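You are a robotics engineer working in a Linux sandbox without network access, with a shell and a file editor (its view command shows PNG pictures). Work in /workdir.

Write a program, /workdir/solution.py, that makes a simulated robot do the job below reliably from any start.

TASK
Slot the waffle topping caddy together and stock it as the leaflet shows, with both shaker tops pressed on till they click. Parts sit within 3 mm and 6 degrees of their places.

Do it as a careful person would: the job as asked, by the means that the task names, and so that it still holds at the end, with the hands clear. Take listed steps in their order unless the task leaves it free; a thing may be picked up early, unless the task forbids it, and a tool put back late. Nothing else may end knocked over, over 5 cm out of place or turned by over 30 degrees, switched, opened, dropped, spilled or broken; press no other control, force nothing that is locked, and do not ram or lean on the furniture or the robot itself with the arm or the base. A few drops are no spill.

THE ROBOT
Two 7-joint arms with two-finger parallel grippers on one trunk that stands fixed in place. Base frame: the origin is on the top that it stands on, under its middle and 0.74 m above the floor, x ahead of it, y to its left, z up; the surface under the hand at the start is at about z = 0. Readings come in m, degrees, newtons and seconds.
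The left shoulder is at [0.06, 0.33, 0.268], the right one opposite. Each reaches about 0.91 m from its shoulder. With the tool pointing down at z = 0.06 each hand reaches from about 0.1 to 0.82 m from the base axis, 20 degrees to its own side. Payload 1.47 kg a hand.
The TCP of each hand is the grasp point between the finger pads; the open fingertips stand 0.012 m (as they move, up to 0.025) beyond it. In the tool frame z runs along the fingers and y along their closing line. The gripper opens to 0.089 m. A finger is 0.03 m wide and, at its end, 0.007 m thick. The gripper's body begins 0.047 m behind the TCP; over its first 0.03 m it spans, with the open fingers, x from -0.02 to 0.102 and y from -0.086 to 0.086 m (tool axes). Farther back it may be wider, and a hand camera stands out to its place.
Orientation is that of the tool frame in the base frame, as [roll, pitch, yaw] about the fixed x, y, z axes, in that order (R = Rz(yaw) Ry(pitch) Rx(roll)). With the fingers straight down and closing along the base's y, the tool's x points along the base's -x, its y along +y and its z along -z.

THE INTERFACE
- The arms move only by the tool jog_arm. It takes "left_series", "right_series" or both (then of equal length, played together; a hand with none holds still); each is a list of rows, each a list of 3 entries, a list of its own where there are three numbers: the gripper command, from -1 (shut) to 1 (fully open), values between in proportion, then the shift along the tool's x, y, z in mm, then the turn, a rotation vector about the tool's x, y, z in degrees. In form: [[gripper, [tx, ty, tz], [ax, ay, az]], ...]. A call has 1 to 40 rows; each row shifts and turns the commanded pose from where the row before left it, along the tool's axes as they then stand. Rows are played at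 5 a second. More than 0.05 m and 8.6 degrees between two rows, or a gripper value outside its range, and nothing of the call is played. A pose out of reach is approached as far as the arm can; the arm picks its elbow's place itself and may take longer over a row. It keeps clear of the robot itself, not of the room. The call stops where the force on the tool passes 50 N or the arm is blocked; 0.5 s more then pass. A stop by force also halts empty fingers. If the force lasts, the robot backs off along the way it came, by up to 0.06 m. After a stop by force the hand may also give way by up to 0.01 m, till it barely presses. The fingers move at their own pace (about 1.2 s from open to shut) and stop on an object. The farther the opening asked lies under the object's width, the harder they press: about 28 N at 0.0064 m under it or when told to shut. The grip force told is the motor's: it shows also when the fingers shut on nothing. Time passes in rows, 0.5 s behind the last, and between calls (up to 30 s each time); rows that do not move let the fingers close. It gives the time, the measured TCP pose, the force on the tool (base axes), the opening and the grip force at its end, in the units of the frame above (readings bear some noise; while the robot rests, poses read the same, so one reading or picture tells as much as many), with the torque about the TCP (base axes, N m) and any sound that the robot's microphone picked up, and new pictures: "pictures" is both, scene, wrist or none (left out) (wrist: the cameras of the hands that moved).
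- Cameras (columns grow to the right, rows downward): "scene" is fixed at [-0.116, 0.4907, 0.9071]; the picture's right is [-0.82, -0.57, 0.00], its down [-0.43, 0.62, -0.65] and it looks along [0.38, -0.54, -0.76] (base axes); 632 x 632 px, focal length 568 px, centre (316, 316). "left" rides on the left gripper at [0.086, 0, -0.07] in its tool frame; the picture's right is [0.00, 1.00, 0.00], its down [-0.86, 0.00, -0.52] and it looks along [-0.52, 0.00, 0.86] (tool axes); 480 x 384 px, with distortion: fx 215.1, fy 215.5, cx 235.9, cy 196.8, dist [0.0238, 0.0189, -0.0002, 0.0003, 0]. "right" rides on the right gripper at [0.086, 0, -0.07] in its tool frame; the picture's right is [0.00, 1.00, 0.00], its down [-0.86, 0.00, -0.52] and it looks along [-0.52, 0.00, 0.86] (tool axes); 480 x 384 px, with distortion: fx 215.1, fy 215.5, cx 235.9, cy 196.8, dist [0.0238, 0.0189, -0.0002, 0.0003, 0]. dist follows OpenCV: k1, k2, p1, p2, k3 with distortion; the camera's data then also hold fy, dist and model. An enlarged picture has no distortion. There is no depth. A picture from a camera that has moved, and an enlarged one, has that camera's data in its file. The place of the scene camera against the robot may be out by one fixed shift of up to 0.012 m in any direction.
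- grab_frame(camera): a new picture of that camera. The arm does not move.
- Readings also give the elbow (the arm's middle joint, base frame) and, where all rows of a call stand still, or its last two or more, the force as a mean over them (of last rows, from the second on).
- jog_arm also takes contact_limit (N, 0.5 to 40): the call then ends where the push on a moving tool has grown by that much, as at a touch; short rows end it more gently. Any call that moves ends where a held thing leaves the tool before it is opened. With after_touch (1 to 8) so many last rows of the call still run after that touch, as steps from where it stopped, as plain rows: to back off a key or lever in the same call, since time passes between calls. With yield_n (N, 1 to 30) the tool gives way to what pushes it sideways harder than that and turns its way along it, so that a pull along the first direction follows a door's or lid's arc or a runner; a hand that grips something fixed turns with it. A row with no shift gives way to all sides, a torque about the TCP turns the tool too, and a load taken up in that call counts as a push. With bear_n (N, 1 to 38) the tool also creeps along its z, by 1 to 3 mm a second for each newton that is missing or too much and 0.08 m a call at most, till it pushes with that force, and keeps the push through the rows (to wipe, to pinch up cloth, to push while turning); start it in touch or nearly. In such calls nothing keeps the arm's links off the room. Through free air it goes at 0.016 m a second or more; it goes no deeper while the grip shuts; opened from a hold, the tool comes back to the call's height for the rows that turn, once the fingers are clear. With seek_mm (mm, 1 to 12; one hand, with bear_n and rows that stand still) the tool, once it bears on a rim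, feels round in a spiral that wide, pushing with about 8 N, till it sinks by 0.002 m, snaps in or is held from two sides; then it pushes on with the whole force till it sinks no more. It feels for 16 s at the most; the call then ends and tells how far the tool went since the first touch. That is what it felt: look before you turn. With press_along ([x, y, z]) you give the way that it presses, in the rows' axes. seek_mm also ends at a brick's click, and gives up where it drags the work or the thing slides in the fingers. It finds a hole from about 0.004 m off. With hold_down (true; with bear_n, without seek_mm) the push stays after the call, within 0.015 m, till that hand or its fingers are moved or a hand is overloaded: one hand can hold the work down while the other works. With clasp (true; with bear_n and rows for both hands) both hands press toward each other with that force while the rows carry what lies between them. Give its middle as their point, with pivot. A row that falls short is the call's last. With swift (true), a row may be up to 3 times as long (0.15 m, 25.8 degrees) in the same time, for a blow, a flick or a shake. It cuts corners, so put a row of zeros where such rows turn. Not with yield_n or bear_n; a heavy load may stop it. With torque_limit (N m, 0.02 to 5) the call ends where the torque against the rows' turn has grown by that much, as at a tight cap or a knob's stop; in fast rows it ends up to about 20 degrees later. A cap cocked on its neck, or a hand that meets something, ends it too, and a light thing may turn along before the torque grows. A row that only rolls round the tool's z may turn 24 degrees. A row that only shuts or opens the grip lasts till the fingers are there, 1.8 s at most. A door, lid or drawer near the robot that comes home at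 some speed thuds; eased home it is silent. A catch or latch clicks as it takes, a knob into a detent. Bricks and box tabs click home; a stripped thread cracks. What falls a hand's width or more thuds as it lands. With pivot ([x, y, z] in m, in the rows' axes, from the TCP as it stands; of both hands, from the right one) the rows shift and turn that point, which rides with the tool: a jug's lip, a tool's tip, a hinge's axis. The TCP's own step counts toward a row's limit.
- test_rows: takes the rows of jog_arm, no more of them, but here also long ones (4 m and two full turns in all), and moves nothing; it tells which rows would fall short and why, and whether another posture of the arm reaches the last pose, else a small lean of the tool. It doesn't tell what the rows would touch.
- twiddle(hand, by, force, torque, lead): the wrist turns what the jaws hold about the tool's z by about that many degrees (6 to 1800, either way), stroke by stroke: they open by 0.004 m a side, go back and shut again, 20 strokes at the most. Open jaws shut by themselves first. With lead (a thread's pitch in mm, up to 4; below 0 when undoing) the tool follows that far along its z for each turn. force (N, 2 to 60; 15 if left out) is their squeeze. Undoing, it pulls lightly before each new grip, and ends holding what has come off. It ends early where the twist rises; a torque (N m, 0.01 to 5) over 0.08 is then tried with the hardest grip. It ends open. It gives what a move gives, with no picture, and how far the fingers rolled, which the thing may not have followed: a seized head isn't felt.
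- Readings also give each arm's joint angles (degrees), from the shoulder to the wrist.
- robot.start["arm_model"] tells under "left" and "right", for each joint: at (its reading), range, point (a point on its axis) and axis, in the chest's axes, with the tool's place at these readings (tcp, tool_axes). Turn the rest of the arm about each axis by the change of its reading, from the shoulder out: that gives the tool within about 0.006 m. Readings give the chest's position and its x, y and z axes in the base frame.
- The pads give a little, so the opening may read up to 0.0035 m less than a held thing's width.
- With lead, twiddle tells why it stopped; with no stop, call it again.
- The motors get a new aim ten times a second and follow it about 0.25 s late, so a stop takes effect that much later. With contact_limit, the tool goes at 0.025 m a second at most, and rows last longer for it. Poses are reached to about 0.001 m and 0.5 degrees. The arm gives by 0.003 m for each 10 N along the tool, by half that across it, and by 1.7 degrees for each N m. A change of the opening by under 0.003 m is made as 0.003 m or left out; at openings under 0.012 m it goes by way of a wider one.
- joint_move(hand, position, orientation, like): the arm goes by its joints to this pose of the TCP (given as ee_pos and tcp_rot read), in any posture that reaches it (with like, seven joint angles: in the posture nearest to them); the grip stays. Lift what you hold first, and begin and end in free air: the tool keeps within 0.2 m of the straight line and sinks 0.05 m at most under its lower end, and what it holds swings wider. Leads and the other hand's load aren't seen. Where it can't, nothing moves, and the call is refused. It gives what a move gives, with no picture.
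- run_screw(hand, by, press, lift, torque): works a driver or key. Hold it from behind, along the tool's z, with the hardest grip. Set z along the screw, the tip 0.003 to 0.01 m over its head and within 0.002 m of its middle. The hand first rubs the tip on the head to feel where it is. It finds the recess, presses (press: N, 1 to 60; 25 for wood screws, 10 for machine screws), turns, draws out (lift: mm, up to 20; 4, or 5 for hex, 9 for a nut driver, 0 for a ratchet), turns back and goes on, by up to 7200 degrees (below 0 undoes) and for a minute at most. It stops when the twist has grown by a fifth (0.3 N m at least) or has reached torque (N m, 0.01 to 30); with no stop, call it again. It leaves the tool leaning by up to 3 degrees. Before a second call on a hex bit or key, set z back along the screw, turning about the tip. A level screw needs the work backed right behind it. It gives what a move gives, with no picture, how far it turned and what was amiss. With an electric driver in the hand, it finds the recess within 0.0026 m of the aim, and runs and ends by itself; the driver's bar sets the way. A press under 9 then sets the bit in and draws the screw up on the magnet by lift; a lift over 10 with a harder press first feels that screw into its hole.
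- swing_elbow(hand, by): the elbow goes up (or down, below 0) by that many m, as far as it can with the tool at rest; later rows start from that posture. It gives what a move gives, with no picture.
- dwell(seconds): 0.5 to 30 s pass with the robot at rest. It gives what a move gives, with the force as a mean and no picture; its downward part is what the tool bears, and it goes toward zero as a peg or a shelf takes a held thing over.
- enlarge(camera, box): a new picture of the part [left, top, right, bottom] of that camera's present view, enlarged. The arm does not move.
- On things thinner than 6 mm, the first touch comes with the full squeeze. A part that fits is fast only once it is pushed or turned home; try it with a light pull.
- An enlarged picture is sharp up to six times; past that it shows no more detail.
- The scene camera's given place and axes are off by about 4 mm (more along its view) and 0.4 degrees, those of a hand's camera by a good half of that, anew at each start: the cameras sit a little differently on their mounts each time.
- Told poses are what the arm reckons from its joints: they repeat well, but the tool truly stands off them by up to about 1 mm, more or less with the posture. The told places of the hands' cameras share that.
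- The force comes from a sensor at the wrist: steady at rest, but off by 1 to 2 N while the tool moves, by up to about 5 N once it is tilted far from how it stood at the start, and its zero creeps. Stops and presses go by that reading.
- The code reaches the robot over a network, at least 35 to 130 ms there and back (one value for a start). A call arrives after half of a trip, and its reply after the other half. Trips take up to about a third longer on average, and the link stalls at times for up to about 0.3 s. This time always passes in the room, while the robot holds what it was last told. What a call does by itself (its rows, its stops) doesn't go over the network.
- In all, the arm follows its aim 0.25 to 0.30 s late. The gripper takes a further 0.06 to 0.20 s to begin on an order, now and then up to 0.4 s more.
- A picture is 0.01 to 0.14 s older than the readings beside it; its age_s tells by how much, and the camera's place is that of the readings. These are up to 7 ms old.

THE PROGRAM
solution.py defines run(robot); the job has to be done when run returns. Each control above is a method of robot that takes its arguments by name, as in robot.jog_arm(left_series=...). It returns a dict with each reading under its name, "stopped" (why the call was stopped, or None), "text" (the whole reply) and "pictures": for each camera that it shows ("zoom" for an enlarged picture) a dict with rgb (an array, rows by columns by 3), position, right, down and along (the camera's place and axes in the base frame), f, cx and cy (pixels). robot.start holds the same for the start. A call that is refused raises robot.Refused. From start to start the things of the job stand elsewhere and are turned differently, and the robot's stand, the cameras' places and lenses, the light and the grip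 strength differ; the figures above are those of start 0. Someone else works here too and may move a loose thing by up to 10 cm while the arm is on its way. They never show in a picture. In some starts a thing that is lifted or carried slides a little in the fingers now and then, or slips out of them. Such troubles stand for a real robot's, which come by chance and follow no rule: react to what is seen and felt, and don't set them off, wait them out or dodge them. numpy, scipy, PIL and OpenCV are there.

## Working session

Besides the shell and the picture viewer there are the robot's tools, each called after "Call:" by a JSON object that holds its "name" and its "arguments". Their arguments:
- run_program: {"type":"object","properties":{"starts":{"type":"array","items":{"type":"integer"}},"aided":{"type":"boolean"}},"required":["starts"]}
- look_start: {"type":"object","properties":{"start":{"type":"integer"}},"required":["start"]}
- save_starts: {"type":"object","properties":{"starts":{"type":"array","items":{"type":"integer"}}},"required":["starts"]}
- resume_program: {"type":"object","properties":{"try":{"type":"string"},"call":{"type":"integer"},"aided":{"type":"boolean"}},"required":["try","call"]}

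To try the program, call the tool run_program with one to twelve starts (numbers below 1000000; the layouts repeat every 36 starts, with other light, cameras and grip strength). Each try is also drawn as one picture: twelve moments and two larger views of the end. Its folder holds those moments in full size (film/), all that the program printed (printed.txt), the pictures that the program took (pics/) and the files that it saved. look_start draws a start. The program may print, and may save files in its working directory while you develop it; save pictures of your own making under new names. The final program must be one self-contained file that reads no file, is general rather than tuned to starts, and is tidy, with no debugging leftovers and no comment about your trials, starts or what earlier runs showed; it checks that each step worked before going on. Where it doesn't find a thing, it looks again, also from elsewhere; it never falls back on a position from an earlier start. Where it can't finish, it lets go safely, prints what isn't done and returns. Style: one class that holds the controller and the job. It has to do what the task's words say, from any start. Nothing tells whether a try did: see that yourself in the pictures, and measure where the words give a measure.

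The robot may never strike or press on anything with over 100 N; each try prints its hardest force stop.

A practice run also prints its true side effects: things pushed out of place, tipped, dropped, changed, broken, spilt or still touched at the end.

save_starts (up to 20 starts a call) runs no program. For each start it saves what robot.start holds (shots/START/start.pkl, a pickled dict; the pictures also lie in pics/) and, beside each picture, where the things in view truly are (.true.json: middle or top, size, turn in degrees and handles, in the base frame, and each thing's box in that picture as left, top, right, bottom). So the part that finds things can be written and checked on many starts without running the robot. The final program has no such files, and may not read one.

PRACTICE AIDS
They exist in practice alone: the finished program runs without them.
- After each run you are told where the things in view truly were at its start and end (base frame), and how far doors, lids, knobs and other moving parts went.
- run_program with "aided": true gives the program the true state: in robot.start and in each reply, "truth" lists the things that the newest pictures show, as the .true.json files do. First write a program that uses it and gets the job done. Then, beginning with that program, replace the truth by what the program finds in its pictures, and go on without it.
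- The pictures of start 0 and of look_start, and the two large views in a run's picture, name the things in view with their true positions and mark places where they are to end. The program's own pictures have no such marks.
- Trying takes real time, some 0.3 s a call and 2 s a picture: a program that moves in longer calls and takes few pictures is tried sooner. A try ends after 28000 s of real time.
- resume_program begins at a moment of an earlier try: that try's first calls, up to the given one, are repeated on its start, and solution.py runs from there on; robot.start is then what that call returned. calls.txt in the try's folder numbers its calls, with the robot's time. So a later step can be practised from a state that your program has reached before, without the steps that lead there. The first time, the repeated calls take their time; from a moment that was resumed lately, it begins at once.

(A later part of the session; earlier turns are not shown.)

View /workdir/runs/061_start201/film.png

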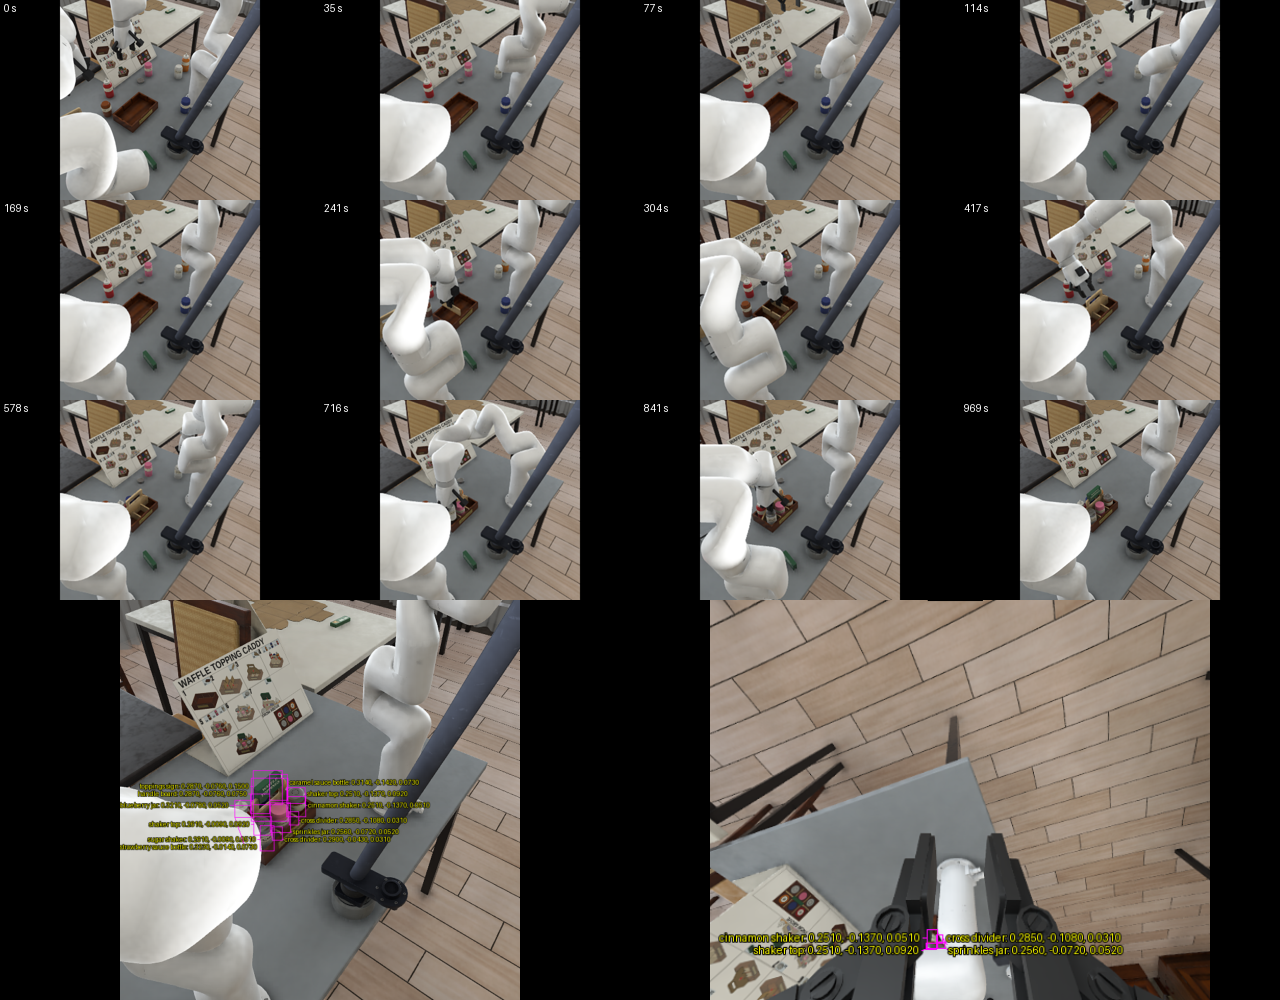

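```bash
cd /workdir && wc -l src/*; cat src/50_job.py
```

```text
   327 src/00_head.py
   154 src/10_motion.py
   285 src/20_plan.py
   335 src/30_see.py
   333 src/40_find.py
   404 src/50_job.py
  1838 total

    # ---------------------------------------------------------------- handling

    @staticmethod
    def hover_height(thing):
        """How far over its grip the hand stands to look at a thing."""
        return height_of(thing.kind) - GRIPS[thing.kind][2] + 25

    @staticmethod
    def sight_pose(thing, goal):
        """Where a part is held while its seat is measured."""
        return shifted(goal @ frame(10 * (thing.name in STOCK)), z={"top": 75, "sign": 40}.get(thing.kind, ENTRY[thing.kind] + 12))

    def crowded_by_board(self, thing):
        """The way from the handle board to a divider that stands so close that the knuckles don't fit between."""
        board = self.things["board"]
        if thing.kind == "divider" and not (board.placed or fallen(board.pose) or fallen(thing.pose)):
            offset = carried(inverse(thing.pose), board.pose[:3, 3])
            if abs(offset[1]) < 75 and abs(offset[0]) < 100:
                return -np.sign(offset[1]) * thing.pose[:3, 1]
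        return None

    def approach(self, thing, option):
        """The tool's poses for taking a thing: where it looks, the way near, the way down to the grip and the way out."""
        pick, away = thing.pose @ frame(yaw=option.spin) @ option.grasp, self.crowded_by_board(thing)
        if fallen(thing.pose):
            look = pick @ frame(z=-self.hover_height(thing))
            return SimpleNamespace(look=look, near=[look @ frame(z=15)], down=[pick], out=[look])
        look = shifted(pick, z=self.hover_height(thing))
        if away is None:
            return SimpleNamespace(look=look, near=[shifted(look, z=-15)], down=[pick], out=[shifted(pick, z=12 + 2 * thing.pose[2, 3])])

        # Next to the handle board the tool comes tilted away from it, so that a knuckle passes the handle's bar.
        def tilted(angle, about):
            return frame(*about) @ turn(*np.cross((0, 0, 1), away) * angle) @ frame(*-about) @ pick

        steep, held = tilted(12, carried(pick, (0, 0, tip_reach(6))) + (0, 0, 8)), tilted(4, thing.pose[:3, 3])
        drawn = held @ frame(z=-20)
        return SimpleNamespace(look=shifted(look, z=70), near=[shifted(steep, *away * side + (0, 0, up)) for side, up in ((12, 80), (12, 22), (0, 21))],
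                               down=[shifted(steep, z=5), held], out=[drawn, shifted(drawn, *away * 14 + (0, 0, 12)), shifted(pick, *away * 24 + (0, 0, 45))])

    def choose(self, thing, goals, hands):
        """Brings the hand that can best take a thing to one of its goals over the thing, and returns how it will do so."""
        options = self.options(thing, goals, hands)
        for hand in dict.fromkeys(option.hand for option in options):
            own, failures = [option for option in options if option.hand == hand], []
            self.use(hand)
            self.overlook(hand, thing.pose, np.clip(self.polar(hand, self.approach(thing, own[0]).look)[2], -120, 120))
            for option in own:
                if (option.spin, option.index) in failures or len(failures) > 60:
                    continue
                self.opening[hand], poses = option.opening, self.approach(thing, option)
                there = self.way_to(hand, poses.look)
                taking = [*there, *poses.near, *poses.down, *poses.out]
                over = self.sight_pose(thing, option.goal) @ option.grasp
                onward = self.route(hand, taking[-1], over, self.loaded_points(thing.kind, option.grasp, option.width), self.prisms((thing.name,)))
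                if self.reaches(hand, [*taking, *onward, option.goal @ option.grasp]):
                    self.set_fingers(hand, option.opening)
                    self.go(hand, there)
                    return option
                failures.append(None if self.reaches(hand, taking) else (option.spin, option.index))
        return None

    def confirm(self, hand, thing, play):
        """Makes sure that a thing still stands within some play of where it was last seen."""
        before = thing.pose
        thing.lost = not self.locate(hand, thing)
        if thing.lost or apart(thing.pose, before) > play:
            raise RuntimeError(f"the {thing.name} has moved")

    def grip(self, thing, option):
        """Shuts the fingers on a thing, coming from the place to look at it."""
        hand = option.hand
        self.confirm(hand, thing, 8)
        self.wait(1.5)
        self.confirm(hand, thing, 2.5)
        thing.tried.append((hand, option.index))
        poses = self.approach(thing, option)
        self.go(hand, [*poses.near[:-1], shifted(poses.near[-1], z=4)], 15)
        self.settle(hand, poses.near[-1], np.array([0, 0, tip_reach(option.opening)]), min((option.opening - option.width) / 8, 0.8))
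        self.move(hand, poses.down, 2 if fallen(thing.pose) else 5, contact_limit=5)
        if norm(self.tool(hand)[:3, 3] - poses.down[-1][:3, 3]) > (2 if self.reading["stopped"] else 3):
            self.move(hand, poses.near[::-1], 8)
            thing.lost = fallen(thing.pose)
            raise RuntimeError(f"the {hand} hand can't get to the {thing.name}")
        self.set_fingers(hand, 0)
        if abs(self.gap(hand) - option.width + 1) > 3.2:
            thing.lost = True
            raise RuntimeError(f"the {hand} hand missed the {thing.name}")
        x, _, z = (inverse(self.tool(hand)) @ thing.pose - inverse(option.grasp))[:3, 3]
        thing.pose = self.tool(hand) @ frame(x, 0, z) @ inverse(option.grasp)
        thing.placed, thing.held, thing.origin, self.load[hand] = False, option, thing.pose, thing
        # A squeezed thing looks displaced; by how much is seen while it still stands.
        seen = self.see_load(hand) if thing.kind in ROUND else None
        thing.distortion = np.eye(4) if seen is None else inverse(thing.pose) @ seen
        return poses.out

    def take(self, thing, goals, hands):
        """Picks a thing up so that it can be set at one of its goals, and returns how; None if no arm can do both."""
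        option = self.choose(thing, goals, hands)
        if option:
            self.go(option.hand, self.grip(thing, option), 7)
        return option

    def release(self, hand):
        """Opens a hand a little and takes it off its load, backwards first if one finger is under the load."""
        thing, self.load[hand] = self.load[hand], None
        if thing.kind == "top" and lies_low(self.aim[hand]):
            # Drawn backwards on its edge, a top turns in the fingers until it will tip onto its rim.
            self.move(hand, [shifted(self.aim[hand], *-12 * self.aim[hand][:2, 2], -5)], 1, contact_limit=14)
        self.set_fingers(hand, min(thing.held.width + (5.5 if thing.kind in ROUND else 9), thing.held.opening))
        back = self.aim[hand] @ frame(z=-25 * (abs(self.aim[hand][2, 1]) > 0.5))
        self.go(hand, [back, shifted(back, z=self.hover_height(thing))], 8)

    def set_down(self, hand, spots):
        """Puts what a hand holds on the table, at the first of some spots that it can reach."""
        thing = self.load[hand]
        grasp = inverse(thing.pose) @ self.tool(hand)
        for spot in spots:
            way = self.way_to(hand, shifted(spot, z=14) @ grasp)
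            room = self.clearance(carried(spot @ grasp, self.hand_points(thing.held.opening)), self.prisms((thing.name,)))
            if (room > 3 or len(spots) == 1) and self.reaches(hand, way + [spot @ grasp]):
                self.carry(hand, way[-1])
                self.lower(hand, 45, 1, 4)
                thing.pose, thing.lost = spot, fallen(spot)
                return self.release(hand)
        raise RuntimeError(f"there is no room to set the {thing.name} down")

    def let_go(self):
        """Empties the hand that is in use, gently, and takes it up."""
        hand = self.hand
        thing = self.load[hand]
        if thing:
            grasp = inverse(thing.pose) @ self.tool(hand)
            spots = self.free_spots(thing, [thing.held.goal if fallen(thing.held.goal) else frame()])
            spots = [spot for spot in spots if np.isfinite(self.strain(hand, spot @ grasp)) and apart(spot, thing.pose) > 15]
            with suppress(RuntimeError):
                self.set_down(hand, sorted(spots, key=lambda spot: self.strain(hand, spot @ grasp) + apart(spot, thing.pose) / 30))
        if self.load[hand] and fallen(thing.origin):
            with suppress(RuntimeError):
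                self.set_down(hand, [thing.origin])
        if self.load[hand]:
            with suppress(RuntimeError):
                self.lower(hand, 300, 5, 4)
            thing.lost, self.load[hand] = True, None
        if self.opening[hand] == 0:
            self.set_fingers(hand, self.gap(hand) + 8)
        self.move(hand, [at_height(self.aim[hand], max(self.aim[hand][2, 3], 200))], 10)

    # --------------------------------------------------------------------- job

    def seats(self, thing):
        """What a part goes into, and the poses in the frame of that in which the part is in its place."""
        if thing.name in DIVIDERS:
            return self.things["base"], [frame(GROOVE_X * DIVIDERS[thing.name], 0, FLOOR, yaw) for yaw in (90, -90)]
        if thing.name in STOCK:
            _, _, column, row = STOCK[thing.name]
            return self.things["base"], [frame(column * CELL_X, row * CELL_Y, FLOOR, 90 * row)]
        if thing.name in TOPS:
            return self.things[TOPS[thing.name]], [frame(z=TOP_SEAT, yaw=yaw) for yaw in (0, 30, -30)]
        if thing.name == "sign":
            return self.things["board"], [frame(z=SIGN_SEAT, yaw=yaw) for yaw in (0, 180)]
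        return self.things["base"], [frame(z=FLOOR, yaw=yaw) for yaw in (0, 180)]

    def sight(self, hand, thing, anchor, seat):
        """Holds a part over its seat and measures both; returns the seat's pose and how the part is held."""
        base = self.things["base"]
        for _ in range(3):
            grasp = inverse(thing.pose) @ self.tool(hand)
            self.carry(hand, self.sight_pose(thing, anchor.pose @ seat) @ grasp)
            grasp, before = self.measure_grasp(hand), base.pose
            if not self.locate(hand, base, 5, 2):
                base.lost = True
                self.search(base)
            elif apart(base.pose, before) < 4 and anchor is base:
                return base.pose @ seat, grasp
            elif apart(base.pose, before) < 4:
                play = (3, 3, 0, 0, 0, 0) if anchor.kind in ROUND else (0, 1.5, 0, 1, 0, 1)
                pose, quality = self.refine([self.look_at(hand, anchor)], anchor, play, anchor.pose)
                return (pose if quality >= GOOD_FIT[anchor.kind] else anchor.pose) @ seat, grasp
        raise RuntimeError("the base doesn't stay in its place")

    def insert(self, hand, thing, anchor, seat):
        """Lowers a held part into its seat, feeling for the way in with light taps."""
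        entry = ENTRY[thing.kind]
        for x, y in TAPS[:6 * len(thing.tried)]:
            goal, grasp = self.sight(hand, thing, anchor, seat)

            def height():
                return (self.tool(hand) @ inverse(grasp))[2, 3] - goal[2, 3]

            self.settle(hand, shifted(goal @ frame(x, y), z=entry + 4) @ grasp, inverse(grasp)[:3, 3])
            if self.lower(hand, 12 if thing.kind == "board" else 8.5, 1, 3):
                if height() < 12 or self.lower(hand, height() - 5, 3, 8):
                    if thing.name in STOCK:
                        drift = (self.tool(hand) @ inverse(grasp) - goal)[:2, 3]
                        self.move(hand, [shifted(self.aim[hand], *-drift, -1)], 1, contact_limit=5)
                    self.lower(hand, height() + 4, 1, 5)
                if height() < 3.5:
                    return
            self.lift(hand, entry + 8 - height(), 5)
        raise RuntimeError(f"the {thing.name} doesn't go in")

    def press(self, top):
        """Presses a shaker top with the shut fingertips, harder and harder until it clicks, and gives way to side forces."""
        hand = self.hand
        self.set_fingers(hand, 0)
        poses = [frame(*top.pose[:2, 3], FLOOR + TOP_SEAT + height_of("top") + tip_reach(0), yaw) @ pointing_down(0) for yaw in range(0, 360, 15)]
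        poses.sort(key=lambda pose: self.strain(hand, pose) + norm(rotation_vector(inverse(pose) @ self.aim[hand])) / 100)
        ways = (self.way_to(hand, shifted(pose, z=10)) for pose in poses[:8])
        way = next((way for way in ways if self.reaches(hand, way + [shifted(way[-1], z=-20)])), None)
        if way is None:
            raise RuntimeError(f"the {top.name} is out of reach for pressing")
        self.go(hand, way)
        self.lower(hand, 16, 1.5, 4)
        clicked = False
        for force in (10, 16, 22, 28, 33, 38):
            sideways = ARM_GIVE * np.array(self.reading[hand + "_contact_force"][:2])
            self.move(hand, [shifted(self.aim[hand], *sideways)] * 5, bear_n=force)
            clicked = any("snap" in line or "click" in line for line in self.reading["text"].split("\n") if line.startswith("heard"))
            if clicked:
                break
        self.aim[hand] = self.tool(hand)
        self.lift(hand, 50)
        if not clicked:
            raise RuntimeError(f"the {top.name} didn't click")

    def set_aside(self, thing):
        """Sets a part where there is room round it, and tells whether a hand could take it."""
        for attitudes in self.attitudes(thing):
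            option = self.take(thing, self.free_spots(thing, attitudes), HANDS)
            if option:
                self.set_down(option.hand, [option.goal])
                return True
        return False

    def free(self, thing):
        """Makes a part that has fallen or is hard to get at easier to take: it is set aside, or its neighbour is, or it is dragged."""
        if thing.kind == "divider" and abs(thing.pose[2, 3] - REST_FLOOR) < 1 and not fallen(thing.pose):
            return self.slide_rest(thing)
        middle = frame(*middle_of(thing.kind, thing.pose))
        if self.set_aside(thing) or not fallen(thing.pose) or self.in_caddy(middle) and thing.colour != "wood":
            return
        for other in sorted(self.things.values(), key=lambda other: apart(other.pose, middle)):
            loose = other.kind in (*ROUND, "sign") and not (other.placed or other.lost or fallen(other.pose))
            if loose and apart(other.pose, middle) < 85 and self.attempt(other, self.set_aside):
                return
        self.drag(thing)

    def ways_clear(self, thing):
        """The shifts over the table that a fallen thing can make without pushing anything, first those that give it most room."""
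        prisms, body = self.prisms((thing.name,)), carried(thing.pose, self.edges(thing.kind)[::2, 0])
        least, middle = min(self.clearance(body, prisms), 3) - 2.5, middle_of(thing.kind, thing.pose)[None]

        def room(shift):
            beside, above = self.separation(middle + shift, prisms)
            for_hand = min(np.min(beside + np.clip(above, -120, 0) / 2), self.column_room(middle + shift)[0] - 80)
            return min(for_hand, 2 * self.separation(body + shift, prisms)[0].min(), self.table_room(body + shift).min() - 20) - norm(shift) / 20

        first = bearing(thing.pose[:, 2])
        shifts = [frame(yaw=first + yaw)[:3, 0] * length for yaw in range(0, 360, 15) for length in (20, 40, 60, 90, 120)]
        shifts = [shift for shift in shifts if min(self.clearance(body + shift * part / 12, prisms) for part in range(13)) > least]
        return sorted(shifts, key=room, reverse=True)

    def drag(self, thing):
        """Draws a fallen part away from what hems it in, with the fingertips pressed on its back."""
        back, prisms = carried(thing.pose, self.body_points(thing.kind))[:, 2].max(), self.prisms((thing.name,))
        waist = carried(thing.pose, (0, 0, PRISMS[thing.kind][0][-1] / 2))
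        over = frame(*waist[:2], back - 3, bearing(thing.pose[:, 2]))
        rolls = thing.kind in ROUND and slant(thing.pose) < 135
        places = product((0, -22, 22), (0, 180), [0]) if rolls else product([0], range(0, 360, 45), (0, 16))
        poses = [over @ frame(x, 0, lean / 4, yaw) @ pointing_down(lean) @ frame(z=-tip_reach(DRAG_GAP)) for x, yaw, lean in places]
        choices = [choice for choice in product(HANDS, poses) if self.strain(*choice) < 20]
        choices.sort(key=lambda choice: self.strain(*choice) - slant(choice[1]))
        points = self.hand_points(DRAG_GAP)
        for shift, (hand, pose) in product(self.ways_clear(thing), choices):
            swept = np.vstack([carried(pose, points) + shift * part / 8 for part in range(9)])
            if self.clearance(swept, prisms) < 1 or self.column_room(swept).min() < 0 or self.strain(hand, shifted(pose, *shift)) > 20:
                continue
            self.use(hand)
            self.overlook(hand, thing.pose, np.clip(self.polar(hand, pose)[2], -120, 120))
            self.set_fingers(hand, DRAG_GAP)
            way = self.way_to(hand, shifted(pose, z=11))
            if self.reaches(hand, [*way, pose, shifted(pose, *shift)]):
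                self.go(hand, way)
                thing.pose, thing.lost = shifted(thing.pose, *shift), True
                self.lower(hand, back + 6, 2, 3)
                self.move(hand, [shifted(self.aim[hand], *shift)], 3.1, bear_n=5)
                self.aim[hand] = self.tool(hand)
                return self.lift(hand, 40, 5)

    def slide_rest(self, divider):
        """Draws the rest a little away from the robot by the handle board that stands in it."""
        board = self.things["board"]
        away = min((divider.pose[:2, 3] - axis for axis, _ in self.columns()), key=norm)
        shift = frame(*away / norm(away) * self.rest_play)
        option = self.rest_play and self.choose(board, [shift @ board.pose @ frame(yaw=yaw) for yaw in (0, 180)], self.calibrated)
        if option:
            self.grip(board, option)
            self.rest_play = 0
            for thing in (self.things[name] for name in ("rest", *DIVIDERS)):
                thing.pose = thing.pose if thing.placed else shift @ thing.pose
            self.go(option.hand, [shift @ self.aim[option.hand]], 2)
            self.release(option.hand)

    def make_room(self):
        """Frees the parts that would be hard to get at when their turn comes, with the caddy grown up beside them."""
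        parts = [self.things[name] for name in STEPS]
        poses, hemmed_in = [thing.pose for thing in parts], []
        for thing in parts:
            anchor, seats = self.seats(thing)
            options = self.options(thing, [anchor.pose @ seat for seat in seats], self.calibrated)
            if not options or options[0].cost > 18:
                hemmed_in.append(thing)
            thing.pose = anchor.pose @ seats[0]
        for thing, pose in zip(parts, poses):
            thing.pose = pose
        for thing in hemmed_in:
            self.attempt(thing, self.free)

    def bring(self, thing):
        """Takes a part from where it stands and puts it in its place."""
        anchor, seats = self.seats(thing)
        option = not fallen(thing.pose) and self.take(thing, [anchor.pose @ seat for seat in seats], self.calibrated)
        if not option:
            self.free(thing)
            raise RuntimeError(f"the {thing.name} couldn't be brought to its place in one go")
        seat = inverse(anchor.pose) @ option.goal
        self.insert(option.hand, thing, anchor, seat)
        thing.pose, thing.placed = anchor.pose @ seat, True
        self.release(option.hand)

    def peer_down(self, hand, thing):
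        """Takes a hand's camera straight over a part of the caddy, if it gets there."""
        for twist in (0, 45, -45, 90, -90):
            pose = frame(yaw=bearing(self.aim[hand][:, 0]) + twist) @ pointing_down(-15)
            pose = shifted(pose, *at_height(thing.pose, 305)[:3, 3] - (pose @ self.mount[hand])[:3, 3])
            way = self.way_to(hand, pose)
            if self.column_room(carried(pose, self.envelope(hand))).min() > 10 and self.reaches(hand, way):
                return self.go(hand, way)

    def check(self, thing):
        """Makes sure by sight that a part sits in its place."""
        base = self.things["base"]
        seat = inverse(base.pose) @ thing.pose
        loose = thing.name in (*STOCK, "sign")
        tolerance = min(1.9 + 0.2 * len(thing.tried) + 0.4 * thing.jolted, 2.6) if loose else 4
        for from_above in (thing.jolted, True):
            if from_above:
                self.peer_down(self.hand, thing)
            self.locate(self.hand, base, 4, 1.5)
            thing.pose = base.pose @ seat
            seen = self.locate(self.hand, thing, 1 if thing.colour == "wood" else 5, 2)
            if seen and apart(thing.pose, base.pose @ seat) < tolerance:
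                thing.pose, thing.jolted = base.pose @ seat, False
                return
        thing.placed, thing.lost = False, not seen
        raise RuntimeError(f"the {thing.name} isn't in its place")

    def fit(self, thing):
        """Does one step of the leaflet."""
        if not thing.placed:
            self.bring(thing)
        self.check(thing)
        if thing.name in TOPS:
            self.press(thing)

    def attempt(self, thing, action):
        """Does something with a part, and tries again where it goes wrong."""
        for _ in range(15):
            try:
                if thing.lost:
                    self.recover(thing)
                return action(thing)
            except RuntimeError as trouble:
                print(f"Trying again, as {trouble}.")
                self.let_go()
        raise RuntimeError(f"all attempts with the {thing.name} failed")

    def work(self):
        """Does the job, or as much of it as can be done."""
        remaining = list(STEPS)
        try:
            self.take_stock()
            self.make_room()
            for name in STEPS:
                self.attempt(self.things[name], self.fit)
                if name in TOPS:
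                    del self.things[name]
                    self.things[TOPS[name]].kind = "capped"
                    self.attempt(self.things[TOPS[name]], self.fit)
                for thing in map(self.things.get, STOCK):
                    if thing.jolted:
                        self.attempt(thing, self.fit)
                remaining.remove(name)
        except (RuntimeError, self.robot.Refused) as trouble:
            print(f"Stopped, as {trouble}. Not done: {', '.join(remaining)}.")
        for hand in HANDS:
            with suppress(RuntimeError):
                self.park(hand)


def run(robot):
    CaddyJob(robot).work()
```

```bash
cd /workdir; ls dev; ls runs/061_start201; ls runs/061_start201/pics | wc -l
```

```text
awk.py
bright.py
build.py
cal.py
calls.py
col.py
cont.py
data.py
db.py
drops.py
ed.py
ev.py
exj.py
hand.py
held.py
lay.py
layouts.pkl
mc.py
mkl.py
mont.py
off.py
pc.py
plain.py
rect.py
ring.py
rv.py
s.sh
sil.py
sm.py
st.py
stand.py
sv.py
t1.py
t10.py
t11.py
t12.py
t13.py
t14.py
t15.py
t16.py
t17.py
t18.py
t19.py
t2.py
t20.py
t21.py
t22.py
t23.py
t24.py
t25.py
t26.py
t27.py
t28.py
t29.py
t3.py
t30.py
t31.py
t32.py
t4.py
t5.py
t6.py
t7.py
t8.py
t9.py
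tile.py
v1.py
v2.py
x1.py
x10.py
x11.py
x2.py
x3.py
x4.py
x5.py
x6.py
x7.py
x8.py
x9.py
x_aid.py
x_lay.py
x_lays.py
x_parts.py
x_rec.py
calls.txt
film
film.png
pics
printed.txt
solution.py
374
```

```bash
cd /workdir && cat dev/pc.py dev/calls.py dev/tile.py; grep -n "" runs/061_start201/calls.txt | sed -n 1,5p | cut -c1-300; awk '{print}' runs/061_start201/calls.txt | cut -c1-170 | sed -n 250,460p
```

```text
"""pc.py RUNDIR call call ... : montage of the pictures of enlarge calls"""
import sys,glob,cv2,numpy as np
d='/workdir/runs/'+sys.argv[1]; C=[int(l.split()[0]) for l in open(d+'/calls.txt') if 'enlarge' in l]
P=sorted(glob.glob(d+'/pics/*zoom.png'),key=lambda p:int(p.split('/')[-1].split('_')[0]))
ims=[]
for c in map(int,sys.argv[2:]):
    im=cv2.imread(P[C.index(c)]); im=cv2.resize(im,(480,384)); cv2.putText(im,str(c),(5,25),0,.8,(0,255,255),2); ims.append(im)
while len(ims)%3: ims.append(0*ims[0])
cv2.imwrite('/workdir/tmp/pc.png',np.vstack([np.hstack(ims[i:i+3]) for i in range(0,len(ims),3)]))
import pickle,sys,numpy as np
st,C=pickle.load(open('/workdir/runs/'+sys.argv[1]+'/rec.pkl','rb')); h=sys.argv[2]; a,b=map(float,sys.argv[3:5])
for i,c in enumerate(C):
    r=c[2]
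    if isinstance(r,dict) and c[0] in('jog_arm','joint_move','swing_elbow') and a<=r['time_s']<=b: print(i,c[0][:5],r['time_s'],len(c[1].get(h+'_series',[])),np.round(np.array(r[h+'_ee_pos'])*1000,1).tolist(),r[h+'_tcp_rot'],np.round(r[h+'_joint angles']).astype(int).tolist(),r[h+'_contact_force'],r[h+'_finger_gap'],(r['stopped'] or '')[28:80])
import sys, numpy as np, cv2
from PIL import Image
out,cols=sys.argv[1],int(sys.argv[2]); fs=sys.argv[3:]
ims=[]
for f in fs:
    im=np.array(Image.open(f).convert('RGB'))
    if im.shape[:2]!=(384,480):
        s=384/im.shape[0]; im=cv2.resize(im,None,fx=s,fy=s,interpolation=cv2.INTER_AREA)[:384,:480]
        im=np.pad(im,((0,384-im.shape[0]),(0,480-im.shape[1]),(0,0)))
    im=im.copy(); cv2.putText(im,f.split('/')[-1][:-4],(4,14),0,.5,(255,255,0),1); ims.append(im)
while len(ims)%cols: ims.append(ims[0]*0)
Image.fromarray(np.vstack([np.hstack(ims[i:i+cols]) for i in range(0,len(ims),cols)])).save(out)
1:1 1.4 s jog_arm
2:2 4.3 s joint_move
3:3 6.6 s joint_move
4:4 10.1 s joint_move
5:5 10.2 s enlarge
250 374.0 s jog_arm
251 374.1 s enlarge
252 376.1 s dwell
253 376.2 s enlarge
254 377.2 s jog_arm
255 378.5 s jog_arm
256 380.9 s jog_arm
257 382.7 s jog_arm
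258 382.8 s enlarge
259 384.0 s jog_arm
260 384.3 s test_rows
261 386.9 s jog_arm
262 386.9 s enlarge
263 390.2 s jog_arm
264 390.2 s enlarge
265 392.3 s jog_arm
266 392.3 s enlarge
267 395.9 s jog_arm
268 396.0 s enlarge
269 397.8 s jog_arm
270 397.9 s enlarge
271 398.0 s enlarge
272 400.0 s jog_arm
273 401.4 s jog_arm
274 402.7 s jog_arm
275 404.1 s jog_arm
276 405.4 s jog_arm
277 407.7 s jog_arm
278 410.9 s jog_arm
279 411.8 s jog_arm
280 413.0 s jog_arm
281 414.1 s jog_arm
282 416.7 s jog_arm
283 416.7 s enlarge
284 416.8 s enlarge
285 416.9 s test_rows
286 420.1 s jog_arm
287 420.1 s enlarge
288 420.2 s enlarge
289 421.0 s jog_arm
290 421.8 s jog_arm
291 423.4 s jog_arm
292 424.5 s joint_move
293 424.6 s test_rows
294 425.3 s jog_arm
295 427.7 s jog_arm
296 427.7 s enlarge
297 429.8 s dwell
298 429.8 s enlarge
299 430.8 s jog_arm
300 432.1 s jog_arm
301 434.5 s jog_arm
302 436.1 s jog_arm
303 436.2 s enlarge
304 438.0 s jog_arm
305 440.4 s jog_arm
306 440.4 s enlarge
307 440.6 s enlarge
308 442.0 s jog_arm
309 443.3 s jog_arm
310 444.7 s jog_arm
311 447.0 s jog_arm
312 450.2 s jog_arm
313 451.1 s jog_arm
314 453.4 s jog_arm
315 454.6 s jog_arm
316 457.1 s jog_arm
317 457.1 s enlarge
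318 457.2 s enlarge
319 457.3 s test_rows
320 459.4 s jog_arm
321 459.5 s enlarge
322 459.6 s enlarge
323 460.4 s jog_arm
324 461.2 s jog_arm
325 462.9 s jog_arm
326 465.9 s joint_move
327 468.4 s joint_move
328 471.6 s joint_move
329 474.7 s joint_move
330 474.8 s test_rows
331 476.9 s jog_arm
332 479.2 s jog_arm
333 479.2 s enlarge
334 481.3 s dwell
335 481.3 s enlarge
336 482.3 s jog_arm
337 483.7 s jog_arm
338 486.0 s jog_arm
339 487.7 s jog_arm
340 487.7 s enlarge
341 489.6 s jog_arm
342 490.9 s jog_arm
343 491.0 s enlarge
344 491.1 s enlarge
345 492.5 s jog_arm
346 493.9 s jog_arm
347 495.2 s jog_arm
348 496.6 s jog_arm
349 498.9 s jog_arm
350 502.1 s jog_arm
351 503.0 s jog_arm
352 505.2 s jog_arm
353 506.2 s jog_arm
354 508.7 s jog_arm
355 508.8 s enlarge
356 508.9 s enlarge
357 510.6 s jog_arm
358 512.1 s jog_arm
359 514.9 s joint_move
360 515.0 s test_rows
361 516.2 s jog_arm
362 518.9 s jog_arm
363 518.9 s enlarge
364 521.0 s dwell
365 521.1 s enlarge
366 522.0 s jog_arm
367 523.4 s jog_arm
368 526.9 s jog_arm
369 528.8 s jog_arm
370 528.8 s enlarge
371 530.2 s jog_arm
372 530.4 s test_rows
373 535.7 s jog_arm
374 535.8 s enlarge
375 537.5 s jog_arm
376 537.5 s enlarge
377 537.7 s enlarge
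378 539.3 s jog_arm
379 540.7 s jog_arm
380 543.0 s jog_arm
381 546.2 s jog_arm
382 547.1 s jog_arm
383 549.1 s jog_arm
384 550.1 s jog_arm
385 553.4 s jog_arm
386 553.5 s enlarge
387 553.6 s enlarge
388 554.9 s jog_arm
389 556.5 s jog_arm
390 559.4 s joint_move
391 562.6 s joint_move
392 565.3 s joint_move
393 565.4 s test_rows
394 566.5 s jog_arm
395 568.7 s jog_arm
396 568.7 s enlarge
397 570.8 s dwell
398 570.8 s enlarge
399 571.8 s jog_arm
400 573.2 s jog_arm
401 574.5 s jog_arm
402 578.1 s jog_arm
403 580.0 s jog_arm
404 580.0 s enlarge
405 581.4 s jog_arm
406 581.7 s test_rows
407 585.7 s jog_arm
408 585.7 s enlarge
409 588.3 s jog_arm
410 588.3 s enlarge
411 591.0 s jog_arm
412 591.0 s enlarge
413 594.1 s jog_arm
414 594.2 s enlarge
415 597.1 s jog_arm
416 597.1 s enlarge
417 597.8 s enlarge
418 599.4 s jog_arm
419 600.8 s jog_arm
420 602.1 s jog_arm
421 603.5 s jog_arm
422 604.9 s jog_arm
423 607.2 s jog_arm
424 610.4 s jog_arm
425 611.3 s jog_arm
426 613.4 s jog_arm
427 614.4 s jog_arm
428 617.7 s jog_arm
429 617.8 s enlarge
430 617.9 s enlarge
431 619.4 s jog_arm
432 621.0 s jog_arm
433 623.3 s joint_move
434 623.4 s test_rows
435 624.7 s jog_arm
436 627.0 s jog_arm
437 627.1 s enlarge
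438 629.1 s dwell
439 629.2 s enlarge
440 630.2 s jog_arm
441 631.5 s jog_arm
442 633.9 s jog_arm
443 635.7 s jog_arm
444 635.8 s enlarge
445 637.0 s jog_arm
446 637.3 s test_rows
447 643.6 s jog_arm
448 643.7 s enlarge
449 647.1 s jog_arm
450 647.1 s enlarge
451 649.8 s jog_arm
452 649.8 s enlarge
453 651.7 s jog_arm
454 651.7 s enlarge
455 651.9 s enlarge
456 653.5 s jog_arm
457 654.8 s jog_arm
458 656.2 s jog_arm
459 657.5 s jog_arm
460 658.9 s jog_arm
```

```bash
cd /workdir && python dev/pc.py 061_start201 270 283 284 288 298 306 318 322 335 343 355 356
```

```text
(no output)
```

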